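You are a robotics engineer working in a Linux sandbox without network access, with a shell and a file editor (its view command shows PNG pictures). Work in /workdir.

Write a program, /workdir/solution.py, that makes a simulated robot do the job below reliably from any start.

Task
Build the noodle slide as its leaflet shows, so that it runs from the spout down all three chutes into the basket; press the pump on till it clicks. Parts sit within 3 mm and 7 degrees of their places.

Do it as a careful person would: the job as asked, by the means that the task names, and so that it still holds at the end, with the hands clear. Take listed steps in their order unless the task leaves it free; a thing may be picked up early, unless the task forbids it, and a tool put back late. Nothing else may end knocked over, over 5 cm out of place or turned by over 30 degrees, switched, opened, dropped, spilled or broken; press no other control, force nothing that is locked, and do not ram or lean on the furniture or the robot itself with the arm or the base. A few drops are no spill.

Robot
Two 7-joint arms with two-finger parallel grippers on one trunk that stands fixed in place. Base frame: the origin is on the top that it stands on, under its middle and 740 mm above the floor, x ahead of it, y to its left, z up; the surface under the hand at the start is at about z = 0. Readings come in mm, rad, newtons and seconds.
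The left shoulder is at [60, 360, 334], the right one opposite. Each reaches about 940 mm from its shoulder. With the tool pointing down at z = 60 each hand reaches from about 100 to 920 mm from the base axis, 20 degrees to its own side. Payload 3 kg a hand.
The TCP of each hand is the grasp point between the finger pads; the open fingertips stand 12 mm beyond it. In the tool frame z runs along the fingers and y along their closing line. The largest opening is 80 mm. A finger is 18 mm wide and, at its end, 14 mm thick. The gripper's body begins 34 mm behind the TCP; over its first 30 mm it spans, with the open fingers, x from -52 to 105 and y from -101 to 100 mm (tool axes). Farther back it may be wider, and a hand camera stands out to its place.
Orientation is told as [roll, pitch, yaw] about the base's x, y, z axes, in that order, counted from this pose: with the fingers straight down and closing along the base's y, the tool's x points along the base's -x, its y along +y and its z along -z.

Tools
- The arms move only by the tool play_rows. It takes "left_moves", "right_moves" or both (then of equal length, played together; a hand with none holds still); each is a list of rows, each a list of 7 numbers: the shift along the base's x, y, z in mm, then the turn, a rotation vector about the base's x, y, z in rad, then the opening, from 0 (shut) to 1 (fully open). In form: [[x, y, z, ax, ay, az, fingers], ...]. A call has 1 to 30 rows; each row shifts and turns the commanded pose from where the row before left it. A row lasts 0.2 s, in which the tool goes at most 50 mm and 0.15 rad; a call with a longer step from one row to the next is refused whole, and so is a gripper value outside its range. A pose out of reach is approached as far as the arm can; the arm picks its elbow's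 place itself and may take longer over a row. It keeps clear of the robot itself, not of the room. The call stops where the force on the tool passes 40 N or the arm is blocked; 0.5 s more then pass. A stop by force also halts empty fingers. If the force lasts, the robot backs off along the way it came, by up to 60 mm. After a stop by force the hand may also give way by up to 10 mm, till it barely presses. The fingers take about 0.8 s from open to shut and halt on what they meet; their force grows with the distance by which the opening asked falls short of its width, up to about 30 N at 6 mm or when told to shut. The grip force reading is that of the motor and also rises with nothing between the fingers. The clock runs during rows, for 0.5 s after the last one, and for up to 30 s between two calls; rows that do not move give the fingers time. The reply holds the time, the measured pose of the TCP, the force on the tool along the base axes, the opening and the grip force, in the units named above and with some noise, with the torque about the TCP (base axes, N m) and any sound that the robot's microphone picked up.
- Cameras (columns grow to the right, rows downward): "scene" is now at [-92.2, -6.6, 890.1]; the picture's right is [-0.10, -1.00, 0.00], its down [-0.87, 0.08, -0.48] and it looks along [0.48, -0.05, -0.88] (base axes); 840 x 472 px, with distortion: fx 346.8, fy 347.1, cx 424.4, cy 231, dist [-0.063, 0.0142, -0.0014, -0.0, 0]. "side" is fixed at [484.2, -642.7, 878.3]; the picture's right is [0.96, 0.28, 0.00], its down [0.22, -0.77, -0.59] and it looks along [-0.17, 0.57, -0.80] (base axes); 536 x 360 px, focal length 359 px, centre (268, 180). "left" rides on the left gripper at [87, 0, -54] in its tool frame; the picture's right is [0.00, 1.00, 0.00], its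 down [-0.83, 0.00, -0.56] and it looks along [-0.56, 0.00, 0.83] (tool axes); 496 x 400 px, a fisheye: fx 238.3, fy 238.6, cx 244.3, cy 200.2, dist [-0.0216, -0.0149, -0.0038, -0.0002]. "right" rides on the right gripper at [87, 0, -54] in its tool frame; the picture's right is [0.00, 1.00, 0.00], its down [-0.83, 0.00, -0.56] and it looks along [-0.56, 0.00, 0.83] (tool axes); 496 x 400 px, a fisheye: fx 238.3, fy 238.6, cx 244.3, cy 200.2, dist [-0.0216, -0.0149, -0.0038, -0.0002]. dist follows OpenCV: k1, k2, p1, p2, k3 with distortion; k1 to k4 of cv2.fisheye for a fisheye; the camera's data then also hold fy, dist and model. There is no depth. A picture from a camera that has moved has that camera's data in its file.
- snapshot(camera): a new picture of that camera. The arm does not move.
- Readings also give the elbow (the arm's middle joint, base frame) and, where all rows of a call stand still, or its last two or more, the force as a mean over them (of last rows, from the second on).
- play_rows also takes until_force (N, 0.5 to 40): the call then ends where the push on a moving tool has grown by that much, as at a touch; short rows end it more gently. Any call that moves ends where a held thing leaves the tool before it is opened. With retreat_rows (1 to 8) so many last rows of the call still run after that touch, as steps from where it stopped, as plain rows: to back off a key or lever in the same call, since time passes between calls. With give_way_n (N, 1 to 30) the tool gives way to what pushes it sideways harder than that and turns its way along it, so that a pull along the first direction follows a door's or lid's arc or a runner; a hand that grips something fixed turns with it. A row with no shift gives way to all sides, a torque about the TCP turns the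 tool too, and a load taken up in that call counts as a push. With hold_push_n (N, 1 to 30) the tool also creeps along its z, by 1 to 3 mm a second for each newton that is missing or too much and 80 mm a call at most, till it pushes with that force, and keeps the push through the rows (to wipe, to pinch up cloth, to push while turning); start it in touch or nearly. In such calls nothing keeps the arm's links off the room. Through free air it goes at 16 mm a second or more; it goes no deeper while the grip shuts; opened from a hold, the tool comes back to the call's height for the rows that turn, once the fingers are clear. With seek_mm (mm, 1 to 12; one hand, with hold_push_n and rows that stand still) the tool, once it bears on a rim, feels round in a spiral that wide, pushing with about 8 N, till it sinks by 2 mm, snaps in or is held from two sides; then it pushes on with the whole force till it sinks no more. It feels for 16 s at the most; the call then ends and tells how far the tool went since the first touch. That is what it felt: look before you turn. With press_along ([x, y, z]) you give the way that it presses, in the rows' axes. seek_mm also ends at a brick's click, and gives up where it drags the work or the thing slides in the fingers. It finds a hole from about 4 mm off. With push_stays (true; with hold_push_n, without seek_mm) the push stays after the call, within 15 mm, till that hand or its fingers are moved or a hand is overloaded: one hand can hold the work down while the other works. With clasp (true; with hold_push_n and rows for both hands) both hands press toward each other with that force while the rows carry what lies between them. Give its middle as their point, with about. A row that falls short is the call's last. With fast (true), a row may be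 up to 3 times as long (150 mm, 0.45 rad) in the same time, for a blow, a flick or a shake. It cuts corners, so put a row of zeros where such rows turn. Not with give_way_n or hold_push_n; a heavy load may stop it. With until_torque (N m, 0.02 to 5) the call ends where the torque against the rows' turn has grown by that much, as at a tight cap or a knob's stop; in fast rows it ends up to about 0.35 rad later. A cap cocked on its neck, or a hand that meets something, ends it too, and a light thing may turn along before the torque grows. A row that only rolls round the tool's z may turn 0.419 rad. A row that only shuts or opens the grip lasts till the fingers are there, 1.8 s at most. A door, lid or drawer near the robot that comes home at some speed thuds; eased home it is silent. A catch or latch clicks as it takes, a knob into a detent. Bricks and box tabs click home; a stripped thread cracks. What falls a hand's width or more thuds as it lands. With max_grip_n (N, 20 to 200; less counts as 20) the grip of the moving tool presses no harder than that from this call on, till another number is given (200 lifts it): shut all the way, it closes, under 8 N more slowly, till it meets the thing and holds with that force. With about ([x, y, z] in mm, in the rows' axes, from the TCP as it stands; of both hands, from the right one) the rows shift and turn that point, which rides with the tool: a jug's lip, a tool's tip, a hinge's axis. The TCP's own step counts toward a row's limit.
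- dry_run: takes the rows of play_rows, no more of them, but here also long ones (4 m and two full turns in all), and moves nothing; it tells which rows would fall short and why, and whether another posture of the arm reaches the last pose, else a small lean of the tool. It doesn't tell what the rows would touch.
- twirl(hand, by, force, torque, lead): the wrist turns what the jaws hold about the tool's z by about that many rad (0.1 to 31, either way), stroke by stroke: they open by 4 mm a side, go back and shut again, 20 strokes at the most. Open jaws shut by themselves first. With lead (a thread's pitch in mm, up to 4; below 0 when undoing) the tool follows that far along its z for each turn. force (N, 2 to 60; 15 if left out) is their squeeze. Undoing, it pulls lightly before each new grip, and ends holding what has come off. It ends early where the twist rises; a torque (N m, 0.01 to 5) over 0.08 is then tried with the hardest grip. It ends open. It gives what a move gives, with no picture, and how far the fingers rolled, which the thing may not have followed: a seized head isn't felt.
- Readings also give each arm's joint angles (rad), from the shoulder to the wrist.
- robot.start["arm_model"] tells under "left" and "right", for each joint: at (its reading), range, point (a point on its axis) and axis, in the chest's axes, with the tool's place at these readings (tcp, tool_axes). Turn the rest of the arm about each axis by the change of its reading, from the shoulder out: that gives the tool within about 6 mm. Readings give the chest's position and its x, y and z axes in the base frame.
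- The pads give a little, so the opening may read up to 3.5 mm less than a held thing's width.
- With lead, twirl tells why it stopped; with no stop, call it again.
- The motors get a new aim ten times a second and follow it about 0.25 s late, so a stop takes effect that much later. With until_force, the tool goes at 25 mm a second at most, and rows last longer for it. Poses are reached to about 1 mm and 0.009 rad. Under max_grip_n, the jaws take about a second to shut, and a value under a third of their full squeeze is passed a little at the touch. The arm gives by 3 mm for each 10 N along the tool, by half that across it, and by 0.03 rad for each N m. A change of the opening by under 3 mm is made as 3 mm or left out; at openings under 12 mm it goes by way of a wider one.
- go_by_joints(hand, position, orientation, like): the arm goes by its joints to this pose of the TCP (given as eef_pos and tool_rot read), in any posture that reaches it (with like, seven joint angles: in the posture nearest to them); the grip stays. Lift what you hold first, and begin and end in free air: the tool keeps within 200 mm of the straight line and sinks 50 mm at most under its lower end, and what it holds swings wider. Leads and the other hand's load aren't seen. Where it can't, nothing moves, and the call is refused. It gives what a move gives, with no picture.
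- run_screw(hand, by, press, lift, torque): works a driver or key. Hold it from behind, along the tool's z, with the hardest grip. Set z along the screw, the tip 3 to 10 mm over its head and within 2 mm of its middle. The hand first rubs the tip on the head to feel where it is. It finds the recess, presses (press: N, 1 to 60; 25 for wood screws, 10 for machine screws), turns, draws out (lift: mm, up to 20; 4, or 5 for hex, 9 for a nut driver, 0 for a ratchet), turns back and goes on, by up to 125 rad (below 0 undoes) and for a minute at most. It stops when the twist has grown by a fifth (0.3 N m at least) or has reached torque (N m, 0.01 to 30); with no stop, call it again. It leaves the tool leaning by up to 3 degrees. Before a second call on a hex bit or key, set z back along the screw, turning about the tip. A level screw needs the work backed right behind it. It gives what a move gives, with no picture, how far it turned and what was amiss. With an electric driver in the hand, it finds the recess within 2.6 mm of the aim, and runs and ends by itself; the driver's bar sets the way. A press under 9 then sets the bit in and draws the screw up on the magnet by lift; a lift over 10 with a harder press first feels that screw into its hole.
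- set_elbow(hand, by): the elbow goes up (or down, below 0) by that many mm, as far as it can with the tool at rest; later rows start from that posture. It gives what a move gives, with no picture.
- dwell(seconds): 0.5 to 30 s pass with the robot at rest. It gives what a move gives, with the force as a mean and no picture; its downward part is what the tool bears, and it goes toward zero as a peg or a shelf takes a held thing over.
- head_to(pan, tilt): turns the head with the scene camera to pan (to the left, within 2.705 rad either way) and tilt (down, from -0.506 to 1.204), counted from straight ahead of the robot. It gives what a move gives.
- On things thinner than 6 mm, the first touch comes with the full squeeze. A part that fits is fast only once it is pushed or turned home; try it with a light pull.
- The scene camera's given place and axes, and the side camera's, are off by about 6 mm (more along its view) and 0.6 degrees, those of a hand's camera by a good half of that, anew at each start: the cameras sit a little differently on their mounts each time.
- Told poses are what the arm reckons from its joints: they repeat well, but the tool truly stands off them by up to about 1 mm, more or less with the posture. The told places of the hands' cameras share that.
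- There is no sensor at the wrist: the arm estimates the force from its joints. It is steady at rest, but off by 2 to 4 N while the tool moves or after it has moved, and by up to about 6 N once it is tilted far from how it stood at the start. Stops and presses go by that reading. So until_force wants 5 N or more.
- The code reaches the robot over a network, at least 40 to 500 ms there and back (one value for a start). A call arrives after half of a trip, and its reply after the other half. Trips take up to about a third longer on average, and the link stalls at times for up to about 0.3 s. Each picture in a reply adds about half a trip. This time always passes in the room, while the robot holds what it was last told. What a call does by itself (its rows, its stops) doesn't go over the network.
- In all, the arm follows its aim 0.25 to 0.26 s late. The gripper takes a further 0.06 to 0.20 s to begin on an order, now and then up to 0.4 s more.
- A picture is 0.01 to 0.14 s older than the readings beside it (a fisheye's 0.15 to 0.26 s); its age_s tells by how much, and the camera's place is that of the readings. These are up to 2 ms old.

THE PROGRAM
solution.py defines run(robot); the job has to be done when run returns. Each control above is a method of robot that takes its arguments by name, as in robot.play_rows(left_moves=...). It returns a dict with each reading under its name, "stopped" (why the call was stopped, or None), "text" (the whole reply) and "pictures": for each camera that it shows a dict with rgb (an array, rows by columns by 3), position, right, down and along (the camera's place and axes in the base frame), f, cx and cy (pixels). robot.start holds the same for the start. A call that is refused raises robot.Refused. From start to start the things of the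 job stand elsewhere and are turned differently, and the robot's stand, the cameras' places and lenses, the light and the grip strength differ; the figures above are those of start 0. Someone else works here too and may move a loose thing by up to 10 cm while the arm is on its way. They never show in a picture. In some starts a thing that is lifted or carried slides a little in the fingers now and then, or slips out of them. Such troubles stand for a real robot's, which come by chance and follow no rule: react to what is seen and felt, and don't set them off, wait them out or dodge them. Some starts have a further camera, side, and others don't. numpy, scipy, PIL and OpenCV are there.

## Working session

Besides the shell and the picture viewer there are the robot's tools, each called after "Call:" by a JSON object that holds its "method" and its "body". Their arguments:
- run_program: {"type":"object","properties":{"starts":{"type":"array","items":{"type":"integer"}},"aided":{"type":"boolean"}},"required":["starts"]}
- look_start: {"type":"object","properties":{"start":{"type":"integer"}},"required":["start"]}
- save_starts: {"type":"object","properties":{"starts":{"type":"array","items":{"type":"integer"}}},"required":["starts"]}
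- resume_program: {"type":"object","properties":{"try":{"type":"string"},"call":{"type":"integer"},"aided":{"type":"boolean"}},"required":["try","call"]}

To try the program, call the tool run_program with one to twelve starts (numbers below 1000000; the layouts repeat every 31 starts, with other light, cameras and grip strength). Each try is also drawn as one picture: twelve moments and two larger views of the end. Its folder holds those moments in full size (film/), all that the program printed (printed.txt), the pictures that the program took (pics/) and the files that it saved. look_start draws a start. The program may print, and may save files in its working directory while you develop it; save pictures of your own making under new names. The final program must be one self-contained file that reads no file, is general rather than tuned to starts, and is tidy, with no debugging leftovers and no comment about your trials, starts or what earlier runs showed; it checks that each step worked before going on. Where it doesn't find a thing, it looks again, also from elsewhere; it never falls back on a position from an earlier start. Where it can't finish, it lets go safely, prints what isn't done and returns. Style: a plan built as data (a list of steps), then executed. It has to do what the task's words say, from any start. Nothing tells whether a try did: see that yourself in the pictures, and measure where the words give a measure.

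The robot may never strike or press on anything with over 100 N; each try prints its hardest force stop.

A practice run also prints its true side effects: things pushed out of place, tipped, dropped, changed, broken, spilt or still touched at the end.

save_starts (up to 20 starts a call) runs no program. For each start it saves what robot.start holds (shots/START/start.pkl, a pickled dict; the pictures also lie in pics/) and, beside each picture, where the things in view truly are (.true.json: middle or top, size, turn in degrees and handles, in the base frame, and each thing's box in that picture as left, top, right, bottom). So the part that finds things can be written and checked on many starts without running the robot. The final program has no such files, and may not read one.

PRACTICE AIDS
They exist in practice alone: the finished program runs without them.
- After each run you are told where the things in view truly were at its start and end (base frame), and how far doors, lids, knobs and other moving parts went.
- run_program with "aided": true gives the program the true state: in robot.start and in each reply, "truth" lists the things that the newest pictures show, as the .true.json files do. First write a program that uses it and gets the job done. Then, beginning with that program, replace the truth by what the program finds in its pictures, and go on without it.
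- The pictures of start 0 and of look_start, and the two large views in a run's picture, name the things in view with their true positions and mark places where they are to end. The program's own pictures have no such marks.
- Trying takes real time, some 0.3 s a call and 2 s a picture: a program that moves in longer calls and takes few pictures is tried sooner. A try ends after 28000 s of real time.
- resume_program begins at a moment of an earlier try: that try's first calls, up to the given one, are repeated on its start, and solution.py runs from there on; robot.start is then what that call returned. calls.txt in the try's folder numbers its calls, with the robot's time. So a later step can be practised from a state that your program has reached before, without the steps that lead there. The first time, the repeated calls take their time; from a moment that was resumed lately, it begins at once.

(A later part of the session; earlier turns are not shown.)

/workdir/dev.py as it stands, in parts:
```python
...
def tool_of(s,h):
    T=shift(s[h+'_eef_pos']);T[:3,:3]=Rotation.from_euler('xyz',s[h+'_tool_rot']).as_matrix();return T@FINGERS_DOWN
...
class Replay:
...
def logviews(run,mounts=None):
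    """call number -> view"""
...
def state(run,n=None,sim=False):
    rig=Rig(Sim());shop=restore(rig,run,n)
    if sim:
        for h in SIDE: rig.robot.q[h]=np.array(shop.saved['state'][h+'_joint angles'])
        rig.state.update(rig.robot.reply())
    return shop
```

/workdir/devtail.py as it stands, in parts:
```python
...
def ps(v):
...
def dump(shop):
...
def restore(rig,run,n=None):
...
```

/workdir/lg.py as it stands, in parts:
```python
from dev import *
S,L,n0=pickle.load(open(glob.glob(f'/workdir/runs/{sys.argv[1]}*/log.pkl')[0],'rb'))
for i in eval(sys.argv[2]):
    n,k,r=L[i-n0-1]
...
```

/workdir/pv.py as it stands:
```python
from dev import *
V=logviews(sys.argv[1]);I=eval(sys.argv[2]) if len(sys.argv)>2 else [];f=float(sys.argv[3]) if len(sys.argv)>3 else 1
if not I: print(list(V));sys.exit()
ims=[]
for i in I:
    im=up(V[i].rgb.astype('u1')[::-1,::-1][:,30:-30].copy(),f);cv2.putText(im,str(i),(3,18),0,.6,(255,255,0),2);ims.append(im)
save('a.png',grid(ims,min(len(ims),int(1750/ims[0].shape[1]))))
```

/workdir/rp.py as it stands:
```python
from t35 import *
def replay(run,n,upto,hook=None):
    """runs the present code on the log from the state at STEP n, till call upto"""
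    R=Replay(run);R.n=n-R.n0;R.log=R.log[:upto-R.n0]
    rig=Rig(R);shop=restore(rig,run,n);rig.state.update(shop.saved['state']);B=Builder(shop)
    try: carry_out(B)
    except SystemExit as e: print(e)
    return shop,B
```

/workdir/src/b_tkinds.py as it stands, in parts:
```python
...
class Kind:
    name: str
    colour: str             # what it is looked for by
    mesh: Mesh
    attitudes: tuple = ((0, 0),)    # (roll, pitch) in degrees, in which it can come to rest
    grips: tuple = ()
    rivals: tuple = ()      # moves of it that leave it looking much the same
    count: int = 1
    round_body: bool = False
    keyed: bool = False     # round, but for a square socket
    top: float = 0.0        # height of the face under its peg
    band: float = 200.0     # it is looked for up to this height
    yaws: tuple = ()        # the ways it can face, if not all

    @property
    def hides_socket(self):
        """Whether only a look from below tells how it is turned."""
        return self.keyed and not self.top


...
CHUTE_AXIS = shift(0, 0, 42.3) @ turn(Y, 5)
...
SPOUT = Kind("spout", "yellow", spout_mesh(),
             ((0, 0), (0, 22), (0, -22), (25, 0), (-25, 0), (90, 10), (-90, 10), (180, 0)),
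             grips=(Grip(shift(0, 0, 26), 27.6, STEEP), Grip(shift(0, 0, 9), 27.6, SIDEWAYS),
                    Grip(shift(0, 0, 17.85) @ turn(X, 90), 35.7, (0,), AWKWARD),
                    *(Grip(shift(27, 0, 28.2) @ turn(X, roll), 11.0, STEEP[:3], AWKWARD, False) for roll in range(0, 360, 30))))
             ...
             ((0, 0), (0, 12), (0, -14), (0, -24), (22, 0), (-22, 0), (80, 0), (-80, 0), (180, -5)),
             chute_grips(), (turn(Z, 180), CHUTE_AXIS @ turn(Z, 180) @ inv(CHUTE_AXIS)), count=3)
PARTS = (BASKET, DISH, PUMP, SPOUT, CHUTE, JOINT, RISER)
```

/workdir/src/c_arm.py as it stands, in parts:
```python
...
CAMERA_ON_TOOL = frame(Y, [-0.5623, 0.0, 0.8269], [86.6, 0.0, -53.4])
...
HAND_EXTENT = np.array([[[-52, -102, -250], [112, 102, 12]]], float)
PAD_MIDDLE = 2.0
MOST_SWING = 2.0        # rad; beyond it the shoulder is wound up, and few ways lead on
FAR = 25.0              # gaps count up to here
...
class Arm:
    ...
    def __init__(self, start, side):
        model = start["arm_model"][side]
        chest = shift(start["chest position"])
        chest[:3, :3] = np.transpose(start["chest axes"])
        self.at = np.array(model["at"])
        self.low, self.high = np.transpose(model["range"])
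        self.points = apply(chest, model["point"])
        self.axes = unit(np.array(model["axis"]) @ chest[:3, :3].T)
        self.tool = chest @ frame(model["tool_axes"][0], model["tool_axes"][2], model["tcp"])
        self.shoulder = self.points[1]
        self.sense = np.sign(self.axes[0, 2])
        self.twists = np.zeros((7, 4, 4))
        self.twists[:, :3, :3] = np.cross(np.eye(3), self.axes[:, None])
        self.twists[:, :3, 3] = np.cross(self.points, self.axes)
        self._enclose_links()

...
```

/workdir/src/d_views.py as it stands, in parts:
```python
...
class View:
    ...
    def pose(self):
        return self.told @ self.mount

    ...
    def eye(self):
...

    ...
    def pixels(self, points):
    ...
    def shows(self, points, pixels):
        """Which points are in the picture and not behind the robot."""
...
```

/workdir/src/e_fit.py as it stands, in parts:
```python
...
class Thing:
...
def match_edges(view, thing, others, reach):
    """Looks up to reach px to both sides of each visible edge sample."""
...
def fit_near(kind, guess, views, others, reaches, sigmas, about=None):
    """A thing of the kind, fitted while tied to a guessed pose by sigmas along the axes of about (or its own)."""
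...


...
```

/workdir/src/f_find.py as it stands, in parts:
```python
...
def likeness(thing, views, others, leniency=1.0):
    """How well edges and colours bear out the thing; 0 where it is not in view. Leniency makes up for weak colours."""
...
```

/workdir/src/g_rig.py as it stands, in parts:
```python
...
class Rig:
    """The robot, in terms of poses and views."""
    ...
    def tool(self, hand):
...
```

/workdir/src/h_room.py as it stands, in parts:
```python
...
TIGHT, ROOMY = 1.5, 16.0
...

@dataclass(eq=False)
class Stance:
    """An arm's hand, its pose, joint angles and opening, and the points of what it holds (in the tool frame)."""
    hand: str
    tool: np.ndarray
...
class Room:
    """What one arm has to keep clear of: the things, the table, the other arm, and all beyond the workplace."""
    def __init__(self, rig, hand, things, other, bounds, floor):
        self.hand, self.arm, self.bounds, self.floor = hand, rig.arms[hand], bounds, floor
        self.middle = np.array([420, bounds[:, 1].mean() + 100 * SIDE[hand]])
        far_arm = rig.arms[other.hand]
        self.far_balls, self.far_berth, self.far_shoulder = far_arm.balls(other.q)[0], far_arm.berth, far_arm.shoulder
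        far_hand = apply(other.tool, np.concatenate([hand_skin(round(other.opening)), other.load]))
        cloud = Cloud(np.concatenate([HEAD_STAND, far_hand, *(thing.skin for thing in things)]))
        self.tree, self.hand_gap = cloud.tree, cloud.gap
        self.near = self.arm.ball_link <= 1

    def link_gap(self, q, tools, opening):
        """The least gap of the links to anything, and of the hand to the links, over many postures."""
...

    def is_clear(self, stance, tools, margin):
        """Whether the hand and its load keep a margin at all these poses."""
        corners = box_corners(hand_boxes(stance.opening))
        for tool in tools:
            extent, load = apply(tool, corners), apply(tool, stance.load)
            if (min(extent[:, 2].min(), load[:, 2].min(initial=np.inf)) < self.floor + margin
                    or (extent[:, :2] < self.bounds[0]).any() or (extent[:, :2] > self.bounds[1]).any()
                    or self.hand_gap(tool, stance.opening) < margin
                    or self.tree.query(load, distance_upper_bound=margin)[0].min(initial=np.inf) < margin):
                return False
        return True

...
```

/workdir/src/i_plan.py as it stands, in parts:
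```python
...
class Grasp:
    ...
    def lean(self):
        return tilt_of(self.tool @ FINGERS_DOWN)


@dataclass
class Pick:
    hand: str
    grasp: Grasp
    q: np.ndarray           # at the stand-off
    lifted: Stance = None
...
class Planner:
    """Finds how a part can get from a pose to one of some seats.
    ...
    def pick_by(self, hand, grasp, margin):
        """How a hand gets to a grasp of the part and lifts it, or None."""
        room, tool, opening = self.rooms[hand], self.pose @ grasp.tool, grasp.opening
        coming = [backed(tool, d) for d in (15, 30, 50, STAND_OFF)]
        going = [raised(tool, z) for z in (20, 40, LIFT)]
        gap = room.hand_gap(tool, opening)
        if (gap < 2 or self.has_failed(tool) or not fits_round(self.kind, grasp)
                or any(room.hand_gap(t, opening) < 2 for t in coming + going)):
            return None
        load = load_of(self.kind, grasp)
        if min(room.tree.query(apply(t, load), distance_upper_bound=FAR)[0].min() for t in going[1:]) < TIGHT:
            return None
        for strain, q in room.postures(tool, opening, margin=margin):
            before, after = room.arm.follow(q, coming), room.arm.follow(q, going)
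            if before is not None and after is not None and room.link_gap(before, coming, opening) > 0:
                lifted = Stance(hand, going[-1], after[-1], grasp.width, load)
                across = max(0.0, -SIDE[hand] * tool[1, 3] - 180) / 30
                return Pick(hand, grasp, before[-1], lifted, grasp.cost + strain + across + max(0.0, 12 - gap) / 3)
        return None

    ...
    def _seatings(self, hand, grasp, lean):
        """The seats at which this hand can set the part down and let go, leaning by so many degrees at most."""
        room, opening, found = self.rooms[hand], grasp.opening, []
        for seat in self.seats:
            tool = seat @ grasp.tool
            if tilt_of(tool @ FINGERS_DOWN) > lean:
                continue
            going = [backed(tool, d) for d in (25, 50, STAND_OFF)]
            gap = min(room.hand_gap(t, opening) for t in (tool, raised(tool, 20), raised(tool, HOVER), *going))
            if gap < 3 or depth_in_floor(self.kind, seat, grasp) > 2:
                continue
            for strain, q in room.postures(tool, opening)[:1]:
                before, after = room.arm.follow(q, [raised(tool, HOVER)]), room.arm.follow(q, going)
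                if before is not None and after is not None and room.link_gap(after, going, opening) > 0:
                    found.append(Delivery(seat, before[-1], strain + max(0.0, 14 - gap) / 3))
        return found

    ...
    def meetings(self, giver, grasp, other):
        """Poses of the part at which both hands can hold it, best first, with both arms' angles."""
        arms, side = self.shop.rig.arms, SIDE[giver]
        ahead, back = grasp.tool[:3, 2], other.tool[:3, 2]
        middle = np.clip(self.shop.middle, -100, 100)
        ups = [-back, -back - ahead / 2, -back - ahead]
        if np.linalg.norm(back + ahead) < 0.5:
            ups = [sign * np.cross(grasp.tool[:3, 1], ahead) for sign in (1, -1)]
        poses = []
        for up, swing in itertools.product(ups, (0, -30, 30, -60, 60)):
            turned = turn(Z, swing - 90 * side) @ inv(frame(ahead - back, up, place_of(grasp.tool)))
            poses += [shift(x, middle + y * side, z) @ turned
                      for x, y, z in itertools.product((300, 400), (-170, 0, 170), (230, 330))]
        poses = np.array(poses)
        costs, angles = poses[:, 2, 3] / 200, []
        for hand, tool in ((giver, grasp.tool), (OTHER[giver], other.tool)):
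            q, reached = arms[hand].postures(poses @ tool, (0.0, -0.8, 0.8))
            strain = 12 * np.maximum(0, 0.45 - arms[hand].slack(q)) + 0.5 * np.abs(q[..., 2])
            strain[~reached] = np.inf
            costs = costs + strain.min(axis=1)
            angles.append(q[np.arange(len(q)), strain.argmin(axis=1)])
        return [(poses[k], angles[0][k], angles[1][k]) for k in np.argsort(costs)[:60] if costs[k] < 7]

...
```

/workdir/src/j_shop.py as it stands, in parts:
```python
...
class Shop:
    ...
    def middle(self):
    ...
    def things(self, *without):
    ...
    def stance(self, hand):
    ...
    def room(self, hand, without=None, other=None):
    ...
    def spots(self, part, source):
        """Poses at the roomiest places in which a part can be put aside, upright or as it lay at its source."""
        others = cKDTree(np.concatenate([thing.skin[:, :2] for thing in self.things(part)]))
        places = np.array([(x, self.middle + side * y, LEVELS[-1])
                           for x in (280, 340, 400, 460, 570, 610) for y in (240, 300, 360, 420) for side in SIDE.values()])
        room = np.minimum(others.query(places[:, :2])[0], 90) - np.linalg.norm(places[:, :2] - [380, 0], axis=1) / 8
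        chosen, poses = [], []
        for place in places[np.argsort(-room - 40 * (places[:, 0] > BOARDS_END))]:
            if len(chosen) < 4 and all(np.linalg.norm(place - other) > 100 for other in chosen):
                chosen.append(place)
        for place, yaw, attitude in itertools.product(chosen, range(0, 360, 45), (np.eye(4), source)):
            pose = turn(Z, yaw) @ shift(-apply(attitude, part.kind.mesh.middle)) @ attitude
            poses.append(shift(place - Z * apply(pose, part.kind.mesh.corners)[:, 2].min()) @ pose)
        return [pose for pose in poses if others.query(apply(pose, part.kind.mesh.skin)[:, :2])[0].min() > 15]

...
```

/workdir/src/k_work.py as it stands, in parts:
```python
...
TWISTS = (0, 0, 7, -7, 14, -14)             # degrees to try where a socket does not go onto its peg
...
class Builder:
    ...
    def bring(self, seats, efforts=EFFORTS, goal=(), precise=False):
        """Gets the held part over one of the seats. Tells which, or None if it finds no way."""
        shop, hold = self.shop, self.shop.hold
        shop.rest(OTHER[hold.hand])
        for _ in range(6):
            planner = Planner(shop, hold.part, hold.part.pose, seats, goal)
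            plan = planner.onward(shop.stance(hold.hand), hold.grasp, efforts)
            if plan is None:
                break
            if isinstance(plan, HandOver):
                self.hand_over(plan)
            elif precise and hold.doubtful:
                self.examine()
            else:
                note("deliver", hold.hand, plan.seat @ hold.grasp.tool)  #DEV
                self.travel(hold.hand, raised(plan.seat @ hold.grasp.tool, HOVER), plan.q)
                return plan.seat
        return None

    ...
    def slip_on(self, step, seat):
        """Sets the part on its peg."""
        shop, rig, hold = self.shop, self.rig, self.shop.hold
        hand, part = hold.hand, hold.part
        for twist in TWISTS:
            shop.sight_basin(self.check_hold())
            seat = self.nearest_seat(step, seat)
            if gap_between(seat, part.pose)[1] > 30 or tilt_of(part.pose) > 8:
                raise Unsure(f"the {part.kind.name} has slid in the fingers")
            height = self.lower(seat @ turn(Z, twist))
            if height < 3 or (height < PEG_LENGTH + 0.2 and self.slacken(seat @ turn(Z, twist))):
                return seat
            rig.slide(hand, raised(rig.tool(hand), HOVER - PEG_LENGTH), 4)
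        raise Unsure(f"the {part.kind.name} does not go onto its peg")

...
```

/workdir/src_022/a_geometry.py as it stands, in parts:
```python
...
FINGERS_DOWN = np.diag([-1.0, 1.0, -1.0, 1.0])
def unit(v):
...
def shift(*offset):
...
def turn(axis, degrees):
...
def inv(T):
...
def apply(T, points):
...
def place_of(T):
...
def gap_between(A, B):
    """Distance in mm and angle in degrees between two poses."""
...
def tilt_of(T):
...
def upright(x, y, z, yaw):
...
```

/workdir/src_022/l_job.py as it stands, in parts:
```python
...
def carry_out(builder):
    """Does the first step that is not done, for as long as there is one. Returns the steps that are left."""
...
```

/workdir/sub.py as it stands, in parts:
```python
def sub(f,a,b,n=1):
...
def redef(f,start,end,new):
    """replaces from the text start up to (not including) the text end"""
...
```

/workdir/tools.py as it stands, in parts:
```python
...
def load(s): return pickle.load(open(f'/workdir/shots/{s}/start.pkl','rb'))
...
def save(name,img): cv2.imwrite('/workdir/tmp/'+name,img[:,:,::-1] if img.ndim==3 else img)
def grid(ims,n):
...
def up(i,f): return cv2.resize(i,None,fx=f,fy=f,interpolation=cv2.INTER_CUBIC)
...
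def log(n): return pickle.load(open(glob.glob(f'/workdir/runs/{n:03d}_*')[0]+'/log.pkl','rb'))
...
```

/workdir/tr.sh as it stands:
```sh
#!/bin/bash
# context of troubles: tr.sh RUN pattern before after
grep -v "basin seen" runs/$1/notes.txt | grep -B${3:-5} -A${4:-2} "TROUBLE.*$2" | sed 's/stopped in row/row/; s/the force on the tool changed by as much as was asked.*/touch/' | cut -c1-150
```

```bash
cd /workdir && export OMP_NUM_THREADS=1 OPENBLAS_NUM_THREADS=1; cat > ed.py <<'EOF'
from sub import *
sub('c_arm', '''        self.sense = np.sign(self.axes[0, 2])
''', '''        self.trunk = np.array([[*self.shoulder - Z * down, radius] for down, radius in TRUNK])
        self.sense = np.sign(self.axes[0, 2])
''')
sub('c_arm', '''PAD_MIDDLE = 2.0
''', '''# Balls round an arm's foot and shoulder, however it is turned: (mm below the shoulder, radius).
TRUNK = (*((down, 85) for down in range(320, 190, -20)), (170, 78), (135, 72), (100, 72), (0, 125))
PAD_MIDDLE = 2.0
''')
sub('h_room', '''        self.near = self.arm.ball_link <= 1
''', '''        self.near = self.arm.ball_link <= 1
        self.bodies = np.concatenate([self.arm.trunk, far_arm.trunk, np.column_stack([self.far_balls, far_arm.ball_radius])])
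''')
sub('h_room', '''    def is_clear(self, stance, tools, margin):''', '''    def load_gap(self, load):
        """The least gap of carried points to anything, up to FAR."""
        to_arms = np.linalg.norm(load[:, None] - self.bodies[:, :3], axis=2) - self.bodies[:, 3]
        return min(to_arms.min(initial=FAR), self.tree.query(load, distance_upper_bound=FAR)[0].min(initial=FAR))

    def is_clear(self, stance, tools, margin):''')
sub('h_room', '''                    or self.hand_gap(tool, stance.opening) < margin
                    or self.tree.query(load, distance_upper_bound=margin)[0].min(initial=np.inf) < margin):''', '''                    or self.hand_gap(tool, stance.opening) < margin or self.load_gap(load) < margin):''')
sub('i_plan', "if min(room.tree.query(apply(t, load), distance_upper_bound=FAR)[0].min() for t in going[1:]) < TIGHT:", "if min(room.load_gap(apply(t, load)) for t in going[1:]) < TIGHT:")
EOF
python ed.py; grep -n "^def " tools.py rp.py | cut -c1-140; grep -ln "def overlay\|def draw" *.py; grep -n "sparse_skin" src/b_shapes.py
```

```text
tools.py:2:def load(s): return pickle.load(open(f'/workdir/shots/{s}/start.pkl','rb'))
tools.py:3:def truth(s):
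tools.py:9:def save(name,img): cv2.imwrite('/workdir/tmp/'+name,img[:,:,::-1] if img.ndim==3 else img)
tools.py:10:def grid(ims,n):
tools.py:18:def up(i,f): return cv2.resize(i,None,fx=f,fy=f,interpolation=cv2.INTER_CUBIC)
tools.py:20:def proj(P,W):
tools.py:31:def planeview(P,o,u,v,ur,vr,res=.5,step=20,gain=1):
tools.py:44:def log(n): return pickle.load(open(glob.glob(f'/workdir/runs/{n:03d}_*')[0]+'/log.pkl','rb'))
tools.py:45:def slog(s):
rp.py:2:def replay(run,n,upto,hook=None):
shapes_dev.py
t35.py
37:        self.sparse_skin = thinned(self.skin, 5)
```

```bash
cd /workdir && export OMP_NUM_THREADS=1 OPENBLAS_NUM_THREADS=1; cat >> dev.py <<'EOF'
def overlay(v,things,f=5,half=60,others=()):
    c=v.pixels(things[0].middle[None])[0].round().astype(int);x0,y0=np.maximum(c-half,0)
    im=up(v.rgb.astype('u1')[y0:y0+2*half,x0:x0+2*half].copy(),f)
    for t,col in zip(things,((255,0,0),(0,255,255),(255,255,255))):
        e=match_edges(v,t,others,2)
        if e is None: continue
        for p in (v.pixels(e.points)-[x0,y0]+.5)*f-.5: cv2.circle(im,tuple(int(round(a)) for a in p),1,col,-1)
    out=np.zeros((2*half*f,2*half*f,3),'u1');out[:im.shape[0],:im.shape[1]]=im
    return out[::-1,::-1].copy()
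EOF
cat > x13.py <<'EOF'
from dev import *
run='030_start139';shop=state(run,450);V=logviews(run,shop.rig.mounts);S,L,n0=pickle.load(open(f'runs/{run}/log.pkl','rb'))
sp=[p for p in shop.loose if p.kind is SPOUT][0];pose=upright(240.8,413.5,7.9,-27.2)
g=inv(tool_of(L[457][2],'left'))@pose;ims=[]
for n in (460,462):
    v=V[n];P=v.tool@g;pads=v.tool@shift(0,0,PAD_MIDDLE)
    for pitch in (0,-7,-14,7):
        guess=pads@turn(Y,pitch)@inv(pads)@P
        t=fit_near(SPOUT,guess,[v],[],(4,3,2,2),[1.5,1,1.5,3,.1,3],pads)
        print(n,pitch,ps(inv(v.tool)@t.pose@inv(P)@v.tool),round(likeness(t,[v],[],2),3))
        if n==460 and pitch in(0,-14): ims.append(overlay(v,[t],5,55))
ims.append(overlay(V[455],[Thing(SPOUT,pose)],5,55))
save('a.png',grid(ims,3))
EOF
python x13.py
```

```text
460 0 <1.9 -0.7 -1.0|0.9 -0.0 -1.4> 0.308
460 -7 <0.9 -0.7 -1.3|0.8 -7.0 -0.9> 0.442
460 -14 <0.4 -0.8 -1.9|0.8 -14.0 -0.6> 0.44
460 7 <1.7 -1.0 -0.6|2.5 7.0 -0.2> 0.244
462 0 <1.9 -0.8 -1.1|0.7 -0.0 -1.1> 0.4
462 -7 <1.0 -0.7 -1.3|0.5 -7.0 -1.1> 0.411
462 -14 <0.6 -0.8 -2.0|0.7 -14.0 -0.6> 0.474
462 7 <1.4 -0.7 -0.4|-1.7 7.0 -2.5> 0.29
```

View /workdir/tmp/a.png

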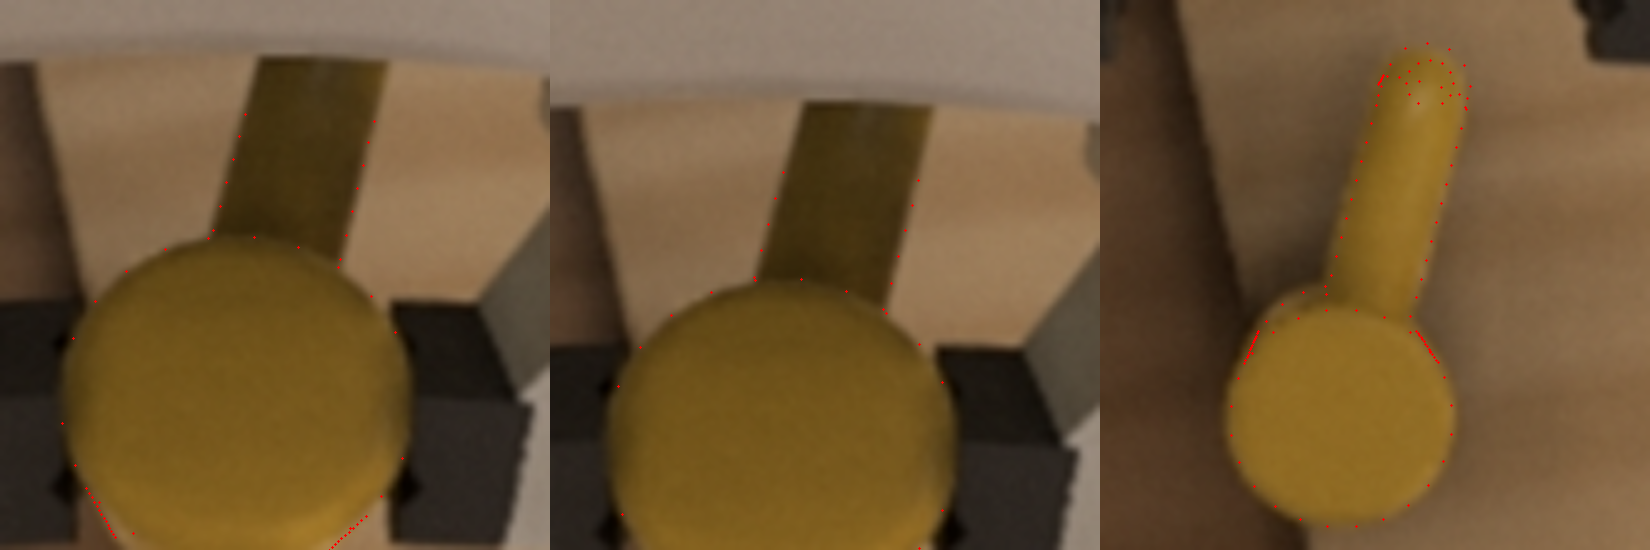

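```bash
cd /workdir && export OMP_NUM_THREADS=1 OPENBLAS_NUM_THREADS=1; cat rp.py; cat > x14.py <<'EOF'
# collect in-hand sightings by replay
from dev import *
import copy
Room.load_gap=lambda s,load: s.tree.query(load,distance_upper_bound=FAR)[0].min(initial=FAR)
old=Shop.sight_held
for run in sys.argv[1:]:
    out=[]
    def hook(s,*views):
        h=s.hold;tool=s.rig.tool(h.hand);prior=tool@inv(h.grasp.tool);r=old(s,*views)
        out.append(dict(n=REC[0].n,kind=h.part.kind.name,tool=tool,prior=prior,pose=h.part.pose.copy(),ok=r,nv=len(views),others=[(t.kind.name,t.pose.copy()) for t in s.things(h.part)],mounts={k:m.copy() for k,m in s.rig.mounts.items()},part=id(h.part),hand=h.hand));return r
    Shop.sight_held=hook
    S=pickle.load(open(f'runs/{run}/states.pkl','rb'))[0];starts=sorted(S);done=0
    for n in starts:
        if n<done: continue
        R=Replay(run);R.n=n;rig=Rig(R);rig.state=dict(S[n]['state']);shop=restore(rig,run,n)
        try: carry_out(Builder(shop));done=9999
        except SystemExit as e: done=max(n+1,R.n);print(run,n,e)
    pickle.dump(out,open(f'tmp/held_{run}.pkl','wb'));print(run,len(out),flush=True)
EOF
(timeout 570 python x14.py 030_start137 030_start139 030_start141 030_start144 > tmp/o1.txt 2>&1 & timeout 570 python x14.py 030_start138 030_start140 030_start143 030_start142 > tmp/o2.txt 2>&1; wait); grep -v "^fit" tmp/o1.txt tmp/o2.txt | tail -20 | cut -c1-150
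```

```text
from t35 import *
def replay(run,n,upto,hook=None):
    """runs the present code on the log from the state at STEP n, till call upto"""
    R=Replay(run);R.n=n-R.n0;R.log=R.log[:upto-R.n0]
    rig=Rig(R);shop=restore(rig,run,n);rig.state.update(shop.saved['state']);B=Builder(shop)
    try: carry_out(B)
    except SystemExit as e: print(e)
    return shop,B
tmp/o1.txt:030_start137 38
tmp/o1.txt:030_start139 64
tmp/o1.txt:030_start141 35
tmp/o1.txt:030_start144 31
tmp/o2.txt:030_start138 34
tmp/o2.txt:030_start140 34
tmp/o2.txt:030_start143 64
tmp/o2.txt:030_start142 35
```

```bash
cd /workdir && export OMP_NUM_THREADS=1 OPENBLAS_NUM_THREADS=1; cat > x15.py <<'EOF'
from dev import *
import re
rows=[]
for run in sys.argv[1:]:
    H=pickle.load(open(f'tmp/held_{run}.pkl','rb'));V=logviews(run,H[0]['mounts']);N=open(f'runs/{run}/notes.txt').read().split('\n')
    low={int(l.split()[0]):float(l.split()[4]) for l in N if ' lowered' in l};prev=None
    for h in H:
        k=KN[h['kind']];v=V[h['n']] if h['nv']==1 else None
        if v is not None and h['ok']:
            O=[Thing(KN[a],b) for a,b in h['others']];pads=h['tool']@shift(0,0,PAD_MIDDLE)
            t=fit_near(k,h['prior'],[v],O,(3,2,2),[.3,.3,.3,.5,.5,.5],pads)
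            tight=likeness(t,[v],O,2);best=likeness(Thing(k,h['pose']),[v],O,2)
            d=inv(h['prior'])@h['pose'];L=[low[m] for m in low if 0<m-h['n']<8]
            first=not(prev and prev['part']==h['part'] and prev['hand']==h['hand'])
            view=np.degrees(np.arccos(abs(unit(place_of(pads)-v.eye)@h['prior'][:3,2])))
            rows.append((run[9:],h['n'],k.name,first,view,np.hypot(*d[:2,3]),d[2,3],gap_between(np.eye(4),d)[1],tight/best,best,L[0] if L else -9,np.hypot(*(inv(h['prior'])@t.pose)[:2,3])))
        prev=h
pickle.dump(rows,open(f'tmp/rows_{sys.argv[1]}.pkl','wb'))
EOF
(python x15.py 030_start137 030_start139 030_start141 030_start144 & python x15.py 030_start138 030_start140 030_start143 030_start142; wait); cat > x16.py <<'EOF'
import pickle,glob,numpy as np
R=sum([pickle.load(open(f,'rb')) for f in glob.glob('tmp/rows_*.pkl')],[])
print(len(R))
for first in (True,False):
  for k in ('joint','chute','pump','dish','riser','spout','basket'):
    A=np.array([r[4:] for r in R if r[2]==k and r[3]==first])
    if len(A): print(first,k,len(A),'foot',np.percentile(A[:,1],[50,90]).round(1),'ratio',np.percentile(A[:,4],[10,25,50]).round(2))
for r in R:
    if not r[3] and r[5]>1.3 and r[2]!='basket' and not(r[0]=='139' and r[1]>480): print(*[x if isinstance(x,(str,int)) else round(float(x),2) for x in r[:3]+r[4:]])
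EOF
python x16.py
```

```text
290
True joint 65 foot [0.8 1.3] ratio [0.87 0.92 0.95]
True chute 27 foot [0.6 1.8] ratio [0.82 0.96 0.99]
True pump 16 foot [1.2 1.8] ratio [0.79 0.85 0.9 ]
True dish 10 foot [0.7 0.8] ratio [0.89 0.94 0.97]
True riser 8 foot [0.7 1.8] ratio [0.88 0.93 0.94]
True spout 12 foot [0.9 3.7] ratio [0.6  0.81 0.9 ]
True basket 8 foot [2.6 3.2] ratio [0.52 0.73 0.85]
False joint 48 foot [0.2 0.4] ratio [0.97 0.99 1.  ]
False chute 26 foot [0.3 1.6] ratio [0.97 0.99 1.  ]
False pump 8 foot [0.3 0.6] ratio [0.9  0.92 0.96]
False dish 8 foot [0.7 1.6] ratio [0.85 0.89 0.92]
False riser 9 foot [1.  2.5] ratio [0.95 0.96 0.98]
False spout 37 foot [0.9 3.1] ratio [0.91 0.95 0.98]
False basket 8 foot [0.2 0.8] ratio [0.91 0.96 0.99]
137 247 chute 24.69 2.25 0.21 2.63 1.02 0.47 0.4 0.01
139 462 spout 5.38 4.05 0.28 6.93 0.93 0.47 17.3 0.08
139 470 spout 1.55 1.77 -0.36 3.1 0.98 0.41 17.6 0.04
138 379 chute 37.59 1.35 0.09 1.17 0.96 0.47 0.8 0.12
140 62 dish 42.52 2.87 -0.31 3.99 0.9 0.41 11.7 0.6
140 488 riser 56.33 1.44 -0.22 2.02 0.97 0.36 1.8 0.24
143 553 chute 80.68 1.83 -0.75 2.15 0.99 0.18 11.4 0.05
143 568 chute 80.56 13.37 59.65 85.03 0.22 0.38 -9 0.11
143 672 riser 56.2 2.16 0.09 2.62 0.96 0.24 15.6 0.62
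143 680 riser 56.99 4.09 -0.1 3.7 0.92 0.26 1.4 1.1
143 743 spout 2.87 2.64 0.25 4.5 1.01 0.46 17.4 0.02
143 748 spout 5.23 1.67 0.4 3.02 0.98 0.48 17.8 0.07
143 764 spout 8.3 6.44 0.58 11.1 0.85 0.52 -9 0.07
```

```bash
cd /workdir && cat > x16.py <<'EOF'
import pickle,glob,numpy as np
R=sum([pickle.load(open(f,'rb')) for f in glob.glob('tmp/rows_*.pkl')],[])
for k in ('joint','chute','pump','dish','riser','spout'):
    print(k,' '.join('%d:%d'%(r[4],r[10]) for r in sorted(R,key=lambda r:r[4]) if r[2]==k and r[10]>-9 and not r[3] and not(r[0]=='139' and 480<r[1]<680)))
EOF
python x16.py; ./tr.sh 030_start143 "" 3 1 | sed -n 14,200p | cut -c1-135 | head -75
```

```text
joint 10:1 13:0 26:0 41:0 44:0 44:12 55:0 55:12 56:1 56:1 56:0 56:12 56:0 57:11 57:12 57:1 57:12 57:12 57:1 57:12 57:12 57:0 57:11 57:0 57:11 58:0 58:1 58:11 59:1 59:0 59:0 59:12 59:12 60:1 60:11 71:11 71:0 71:0 71:11 72:12 73:12 74:0 74:0 74:0 85:0 86:1 88:0 89:12
chute 20:0 24:0 30:0 30:0 32:0 33:0 37:0 46:0 48:0 49:0 49:0 50:0 51:0 51:0 52:0 52:0 52:0 53:0 54:11 61:0 63:0 65:0 65:0 80:11 84:0
pump 28:2 55:11 57:11 58:5 59:9 71:1 72:1 75:11
dish 42:11 56:0 56:0 56:12 58:11 60:0 61:4 89:11
riser 41:1 43:0 56:1 56:15 56:1 56:1 58:1 58:1 59:1
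spout 1:17 1:17 2:17 4:16 5:17 5:17 7:17 11:1 38:4 42:1 57:0 60:1 61:5 63:5 89:1
132 TROUBLE the pump is not where it was
145 pump (330.1 -163.6 28.4 y118.2 t90.6) 0.33 5
--
285 joint (281.2 19.1 8.0 y-83.3 t0.0) 0.36 5
288    gripped joint 29.80 30.10 <0.4 -0.8 0.2|-0.2 -0.1 -0.2> [0.8 -0.6 0.5] 
289    stop: row 9 (right hand): the held thing left the tool; the commanded pose is now the
290 TROUBLE the joint has slipped out of the fingers
305 joint (287.0 21.2 8.0 y95.6 t0.0) 0.40 4
--
313 deliver right (238.4 249.4 112.3 y158.1 t0.9)
314    stop: row 9 (right hand): the held thing left the tool; the commanded pose is now the
314    sound: heard thud
315 TROUBLE the right hand ended 37 mm and 5 degrees short (row 9 (right hand): the held thing left the tool; the commanded pose is now
329 joint (258.1 194.5 18.7 y18.3 t89.7) 0.39 4
--
393 hand over (300.0 270.0 230.0 y54.9 t76.4) (304.5 273.4 256.3 y40.8 t0.0)
399    held seen <-0.3 -0.2 0.2|-0.0 0.4 0.2> 0.29 24
401    gripped joint 43.50 30.10 (0.1 -2.3 -70.8 y-0.2 t0.7) [2.2 0.2 -0.3] 
402 TROUBLE the fingers did not get hold of the joint
415 STEP fit joint (third green post) 0
--
473    gripped joint 29.00 30.10 <-0.2 -0.7 -0.1|-0.1 0.0 -0.4> [0.5 -0.1 -0.2] 
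475    held seen <1.5 -0.8 -1.1|-1.6 1.9 0.2> 0.32 1
475 hand over (300.0 270.0 230.0 y58.2 t76.9) (303.4 274.5 257.1 y55.2 t0.0)
477 TROUBLE the right hand finds no clear way to the left one
477 STEP fit joint (third green post) 1
--
560    placed <0.1 0.0 8.0|0.3 -0.0 -0.3> 0.09
564    placed <-0.4 0.1 5.2|-0.9 -0.3 0.5> 0.11
568    held seen (14.3 0.0 1.6 y1.7 t85.0) 0.29 108
568 TROUBLE the chute has slid in the fingers
568 STEP fit chute (third green post) 3
--
590    held seen (-2.1 0.1 -7.9 y3.3 t75.8) 0.16 108
590 deliver right (389.3 186.3 207.0 y178.9 t50.9)
592    held seen <-13.1 -2.3 12.8|2.5 0.0 2.6> 0.15 108
592 TROUBLE the chute is not in the fingers as it should be
592 STEP fit chute (third green post) 3
--
601    socket False
601 deliver right (389.3 186.3 207.0 y178.9 t50.9)
603    held seen <0.6 0.2 -0.5|0.2 -0.2 0.1> 0.15 108
603 TROUBLE the chute is not in the fingers as it should be
619 STEP fit chute (third green post) 3
622    stop: row 9 (right hand): the held thing left the tool; the commanded pose is now the
622    sound: heard thud
623 TROUBLE the right hand ended 200 mm and 26 degrees short (row 9 (right hand): the held thing left the tool; the commanded pose is n
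632 chute (382.0 -223.3 14.5 y19.7 t82.1) 0.36 4
--
697    held seen <-1.8 0.2 0.7|1.0 3.0 3.0> 0.27 24
697 deliver left (432.7 182.3 249.2 y178.2 t3.3)
698    stop: row 5 (left hand): the held thing left the tool; the commanded pose is now the 
699 TROUBLE the left hand ended 501 mm and 162 degrees short (row 5 (left hand): the held thing left the tool; the commanded pose is no
711 spout (475.2 709.8 22.7 y74.6 t91.4) 0.39 4
--
762    stop: row 4 (right hand): touch
762    lowered [0.1 -0.3 17.9 0.3 -0.1 0.1] [1.8 -2.7 0.9]
764    held seen <0.8 1.3 1.1|-6.1 8.3 -4.1> 0.45 24
764 TROUBLE the spout has slid in the fingers
764 STEP fit spout (black post) 2
```

```bash
cd /workdir && export OMP_NUM_THREADS=1 OPENBLAS_NUM_THREADS=1; cat > ed.py <<'EOF'
from sub import *
sub('b_tkinds', '''    yaws: tuple = ()        # the ways it can face, if not all
''', '''    yaws: tuple = ()        # the ways it can face, if not all
    blind: float = 0.0      # seen from within so many degrees of straight above, it does not show how it leans
''')
sub('b_tkinds', '''(90, 10), (-90, 10), (180, 0)),
             grips=''', '''(90, 10), (-90, 10), (180, 0)), blind=25.0,
             grips=''')
sub('i_plan', '''        return tilt_of(self.tool @ FINGERS_DOWN)

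''', '''        return tilt_of(self.tool @ FINGERS_DOWN)

    @property
    def sight(self):
        """The degrees from the part's axis at which the hand's camera sees it."""
        return np.degrees(np.arccos(self.tool[2, :3] @ unit(place_of(CAMERA_ON_TOOL))))

''')
sub('i_plan', '''        room, opening, found = self.rooms[hand], grasp.opening, []
        for seat in self.seats:
''', '''        room, opening, found = self.rooms[hand], grasp.opening, []
        for seat in self.seats if self.goal or self.clearing or grasp.sight >= self.kind.blind else ():
''')
sub('k_work', "planner = Planner(shop, hold.part, hold.part.pose, seats, goal)", "planner = Planner(shop, hold.part, hold.part.pose, seats, goal, clearing=not precise)")
sub('k_work', "for twist in TWISTS:", "for twist in TWISTS if part.kind.keyed else TWISTS[:2]:")
EOF
python ed.py; python lg.py 030_start143 "[400,401,476,477]" | cut -c1-330;  awk '$1>=535 && $1<=568' runs/030_start143/notes.txt | grep -v "stop:" | cut -c1-120; python pv.py 030_start143 "[550,553,560,564,568]" 0.78
```

```text
400 play_rows right 2  (305.0 272.1 326.1 y40.9 t0.2) [ 1.04  0.41  0.2   1.52 -0.08  1.21  0.53] w 43.5 F [2.1, 0.2, -0.3] {'right hand out of reach, approached as far as the arm can': 'row 1 (row 1: the arm would meet the other arm; short by 11.0 mm and 0.017 rad)', "right joints allow a turn about the tool's z of": [0.524, -1
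401 play_rows right 16 10 (305.0 272.1 326.1 y40.9 t0.2) [ 1.04  0.41  0.2   1.52 -0.08  1.21  0.53] w 43.5 F [2.2, 0.2, -0.3] {'right hand out of reach, approached as far as the arm can': 'row 1 (row 1: the arm would meet the other arm; short by 16.0 mm and 0.017 rad)', "right joints allow a turn about the tool's z of": [0.524,
476 play_rows left 30  (299.2 270.1 291.2 y58.8 t77.0) [ 0.75  0.2  -1.08  2.61  0.87  2.23  0.24] w 28.8 F [1.1, -0.7, -3.8] {"left joints allow a turn about the tool's z of": [3.84, -4.363]}
477 play_rows left 3  (300.0 269.5 229.0 y58.4 t77.1) [ 0.63  0.48 -0.9   2.54  0.89  2.26  0.  ] w 28.8 F [-0.1, -1.1, -3.2] {"left joints allow a turn about the tool's z of": [3.84, -4.014]}
538    lowered [-0.0 -0.6 1.3 -0.3 0.1 -0.2] [1.2 -0.4 3.4]
541    basin seen <-0.4 0.5 0.2|-0.0 0.0 -0.0> 0.33
541    placed <-0.3 0.2 0.8|-0.2 -0.5 0.8> 0.33
541 STEP fit chute (third green post) 3
541 pick left (181.9 525.7 7.9 y-155.4 t0.0) (200.9 534.3 52.7 y-155.4 t25.0) 25.00
546    loose seen <0.5 -0.1 -0.5|0.6 0.3 -0.1> 0.31 0.39
546 chute (181.5 525.7 7.9 y-155.4 t0.0) 0.41 6
549    gripped chute 38.90 40.00 <-0.5 0.5 -0.4|-0.1 0.0 -0.4> [0.9 0.9 1.1] 
551    held seen <-1.7 0.6 2.2|1.8 -0.2 -1.0> 0.18 108
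551 deliver left (344.9 188.0 209.1 y175.9 t24.9)
553    held seen <-0.3 -0.0 1.0|-1.9 -0.1 1.1> 0.18 108
553    basin seen <0.7 -0.8 -0.5|-0.1 0.0 0.1> 0.32
556    lowered [0.1 -0.0 11.4 0.2 0.3 0.2] [1.3 -0.2 0.0]
560    placed <0.1 0.0 8.0|0.3 -0.0 -0.3> 0.09
564    placed <-0.4 0.1 5.2|-0.9 -0.3 0.5> 0.11
568    held seen (14.3 0.0 1.6 y1.7 t85.0) 0.29 108
568    basin seen <-0.3 -0.2 -0.2|0.0 0.0 0.1> 0.30
568 TROUBLE the chute has slid in the fingers
568 STEP fit chute (third green post) 3
568 hand over (400.0 270.0 230.0 y59.1 t94.7) (381.5 239.2 260.5 y58.8 t0.0)Traceback (most recent call last):
  File "/workdir/pv.py", line 6, in <module>
    im=up(V[i].rgb.astype('u1')[::-1,::-1][:,30:-30].copy(),f);cv2.putText(im,str(i),(3,18),0,.6,(255,255,0),2);ims.append(im)
          ~^^^
KeyError: 550
```

View /workdir/tmp/a.png

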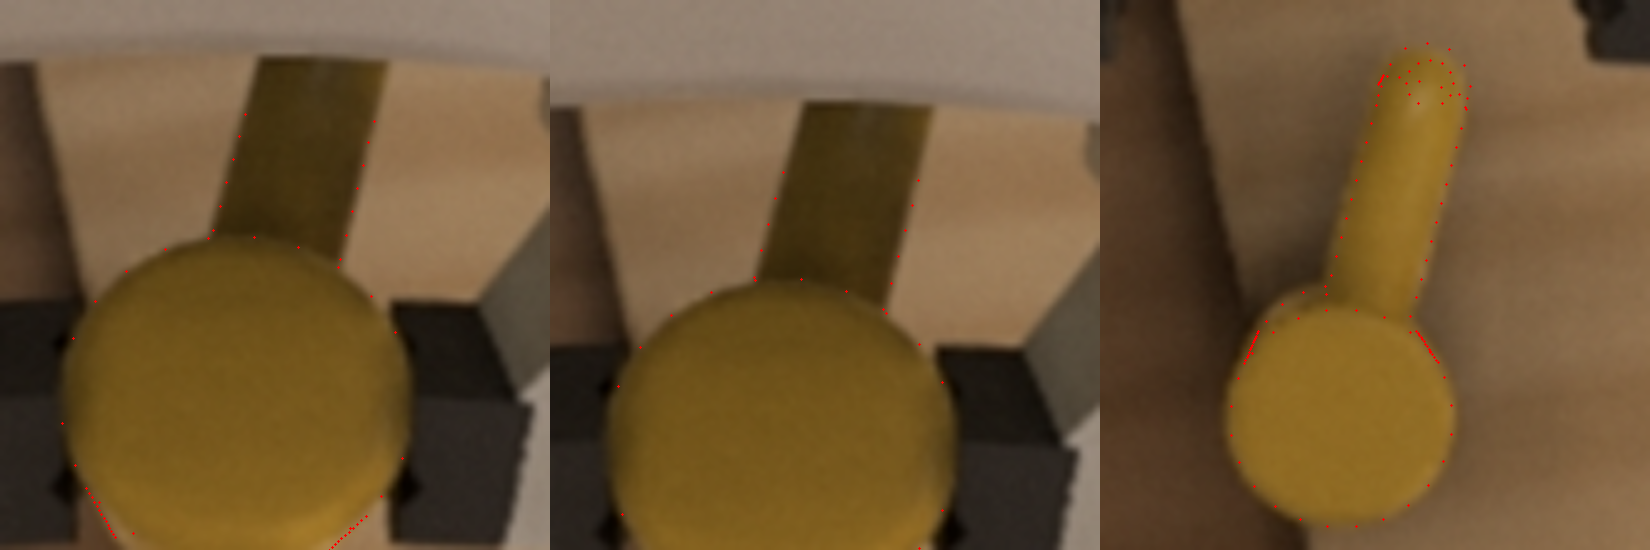

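```bash
cd /workdir && export OMP_NUM_THREADS=1 OPENBLAS_NUM_THREADS=1; sed -i 's/^for i in I:/for i in [min(V,key=lambda k:abs(k-i)) for i in I]:/' pv.py; python pv.py 030_start143 "[551,553,560,564,568]" 0.78
```

```text
(no output)
```

View /workdir/tmp/a.png

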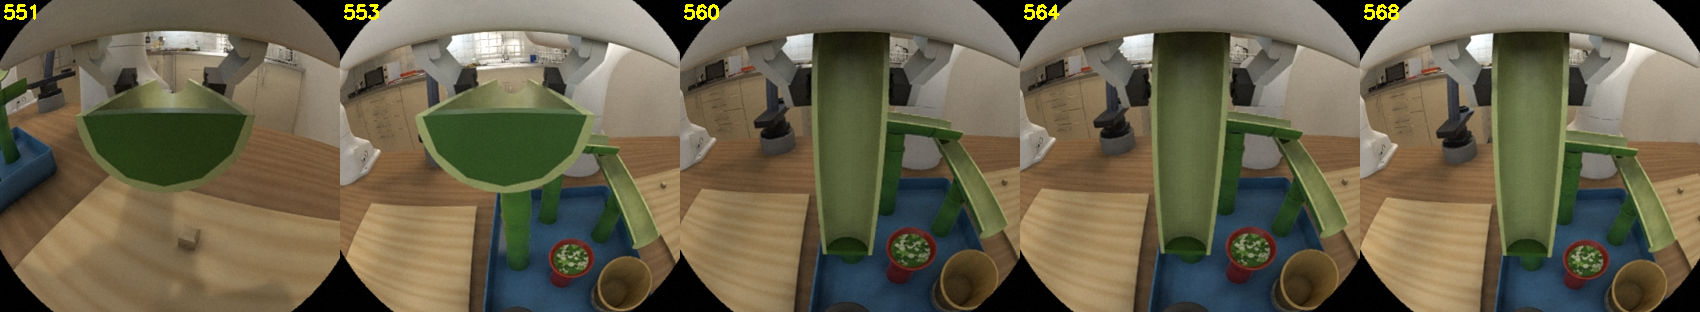

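```bash
cd /workdir && for f in runs/0{17,18,19,2,3}*/notes.txt; do awk -v f=${f:5:13} '/STEP/{st=$4} /lowered/{if(out)print out; out=""; if($5>3 && (st=="chute"||st=="riser"||st=="spout") && $5<14.3){out=st" "f" "$1" L"$5" ->"}} /placed/{if(out)out=out" P"$5"/"$8} /TROUBLE/{if(out)out=out" T"} /STEP/{if(out)print out;out=""}' $f; done | sed 's/|[^ ]*\//\//g' | sort | cut -c1-100; grep -h -B4 "no clear way to the" runs/0{28,30}*/notes.txt | grep "hand over" | cut -c1-100; echo; grep -h "hand over" runs/0{28,30}*/notes.txt | awk '{print $4, int($5/50)*50}' | sort | uniq -c
```

```text
chute 022_start99/n 331 L8.8 -> P0.3/0.00 P1.0/0.00 T
chute 028_start127/ 247 L11.4 -> P0.1/0.51 P-0.5/0.54
chute 030_start138/ 213 L11.3 -> P2.8/0.20 P0.1/0.45
chute 030_start143/ 556 L11.4 -> P8.0/0.09 P5.2/0.11 T
spout 020_start35/n 405 L8.2 -> P2.3/0.32 P-0.5/0.36
spout 020_start67/n 564 L8.8 -> P-0.1/0.12 T
spout 027_start104/ 568 L3.5 -> P0.8/0.29 P-0.8/0.34
spout 028_start134/ 417 L4.8 -> P0.9/0.27 P-1.0/0.35
spout 029_start127/ 468 L5.1 -> P0.9/0.26 P1.2/0.28
spout 030_start137/ 444 L5.0 -> P1.0/0.34 P-0.0/0.31
spout 030_start140/ 511 L5.7 -> P0.7/0.31 P-0.5/0.34
spout 030_start144/ 392 L4.2 -> P0.1/0.36 P1.7/0.39
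433 hand over (300.0 270.0 230.0 y59.2 t75.4) (299.6 269.2 256.5 y108.3 t0.0)
266 hand over (300.0 270.0 230.0 y60.5 t76.8) (302.2 274.8 256.7 y65.0 t0.0)
305 hand over (400.0 251.6 230.0 y32.6 t75.8) (404.4 255.5 256.9 y41.0 t0.0)
121 hand over (300.0 270.0 230.0 y-120.7 t75.4) (303.2 274.7 257.2 y55.8 t0.0)
475 hand over (300.0 270.0 230.0 y58.2 t76.9) (303.4 274.5 257.1 y55.2 t0.0)
133 hand over (300.0 270.0 230.0 y57.5 t75.2) (302.8 272.6 256.0 y49.7 t0.0)

      2 (300.0 -150
      6 (300.0 -50
      3 (300.0 100
      5 (300.0 150
      8 (300.0 250
      2 (300.0 50
      4 (400.0 -150
      1 (400.0 -200
      2 (400.0 -50
      1 (400.0 100
      3 (400.0 150
     25 (400.0 250
      2 (400.0 50
```

```bash
cd /workdir && export OMP_NUM_THREADS=1 OPENBLAS_NUM_THREADS=1; cat > ed.py <<'EOF'
from sub import *
sub('b_tkinds', '''    blind: float = 0.0      # seen from within so many degrees of straight above, it does not show how it leans
''', '''    blind: tuple = ()       # directions from which it is seen end on, and does not show how it leans
''')
sub('b_tkinds', 'blind=25.0,', 'blind=(Z,),')
sub('b_tkinds', 'inv(CHUTE_AXIS)), count=3)', 'inv(CHUTE_AXIS)), count=3, blind=(X, -X))')
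redef('i_plan', '''    @property
    def sight(self):''', '''

@dataclass
class Pick''', '''    def shows(self, kind):
        """Whether the hand's camera can tell how the part sits."""
        eye = self.tool[:3, :3] @ unit(place_of(CAMERA_ON_TOOL))
        return all(eye @ direction < 0.925 for direction in kind.blind)
''')
sub('i_plan', 'grasp.sight >= self.kind.blind', 'grasp.shows(self.kind)')
sub('i_plan', '''        poses = []
        for up, swing''', '''        places = [(x, middle + y * side, z) for x, y, z in itertools.product((300, 400), (-170, 0, 170), (230, 330))]
        places = [p for p in places if all(np.linalg.norm(p[:2] - arm.shoulder[:2]) > 290 for arm in arms.values())]
        poses = []
        for up, swing''')
sub('i_plan', '''            poses += [shift(x, middle + y * side, z) @ turned
                      for x, y, z in itertools.product((300, 400), (-170, 0, 170), (230, 330))]
''', '''            poses += [shift(place) @ turned for place in places]
''')
EOF
python ed.py; cat t15.py | head -20; W=$(for r in runs/028* runs/030*; do python -c "
import pickle;print(\"'%s:%d'\"%('$r'[5:],min(pickle.load(open('$r/states.pkl','rb'))[0])),end=',')"; done); echo $W > tmp/worlds.txt; echo $W | cut -c1-100
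(timeout 570 python t13.py "[$W][::2]" > tmp/o1.txt 2>&1 & timeout 570 python t13.py "[$W][1::2]+[5,11,21,23,24]" > tmp/o2.txt 2>&1; wait); cat tmp/o1.txt tmp/o2.txt
```

```text
from dev import *
STEPS=[s for s in PLAN if s.action=='fit']
def getworld(r): return world(r) if isinstance(r,int) else state(*r.split(':')[:1],*map(int,r.split(':')[1:]),sim=True)
def upto(r,k):
    shop=getworld(r);B=Builder(shop)
    for st in STEPS[:k]:
        if B.is_done(st): continue
        part=min([p for p in shop.loose if p.kind is st.kind],key=lambda part: tilt_of(part.pose) // 10 * 1000 + np.linalg.norm(part.middle - shop.basin.middle))
        shop.loose.remove(part);part.pose=shop.seats(st)[0];shop.stacks[st.site].append(part)
    return shop,B,STEPS[k]
'028_start124:46','028_start127:46','028_start130:49','028_start131:46','028_start132:45','028_start
028_start124:46 pu:r1 jo:r4(jo 27s) jo:la(jo 24s) ch:l1
028_start130:49 di:l1 pu:l1 jo:l1 jo:l1 jo:l1 jo:r3 ch:ra(ch 20s) sp:l0
028_start132:45 pu:r0 ch:l0 jo:l2 ch:l2
028_start134:49 pu:r1 jo:r1 jo:r3 ch:l2
030_start137:49 pu:l1 jo:l1 jo:r3 jo:l3
030_start139:44 di:rc2(di 36s) pu:r1 jo:l1
028_start127:46 pu:l3 jo:r1 jo:r3 sp:l3
028_start131:46 di:r1 pu:l3 jo:r1
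028_start133:50 ba:r0 pu:l1 jo:l1 jo:r3(jo 20s) jo:r3
028_start136:49 pu:r1 ch:l1 ch:l2
030_start138:60 pu:l1 jo:r1 ch:l0
030_start140:46 pu:r1 ch:l1
030_start142:47(ba 24s) pu:l1 jo:r1 jo:r1
```

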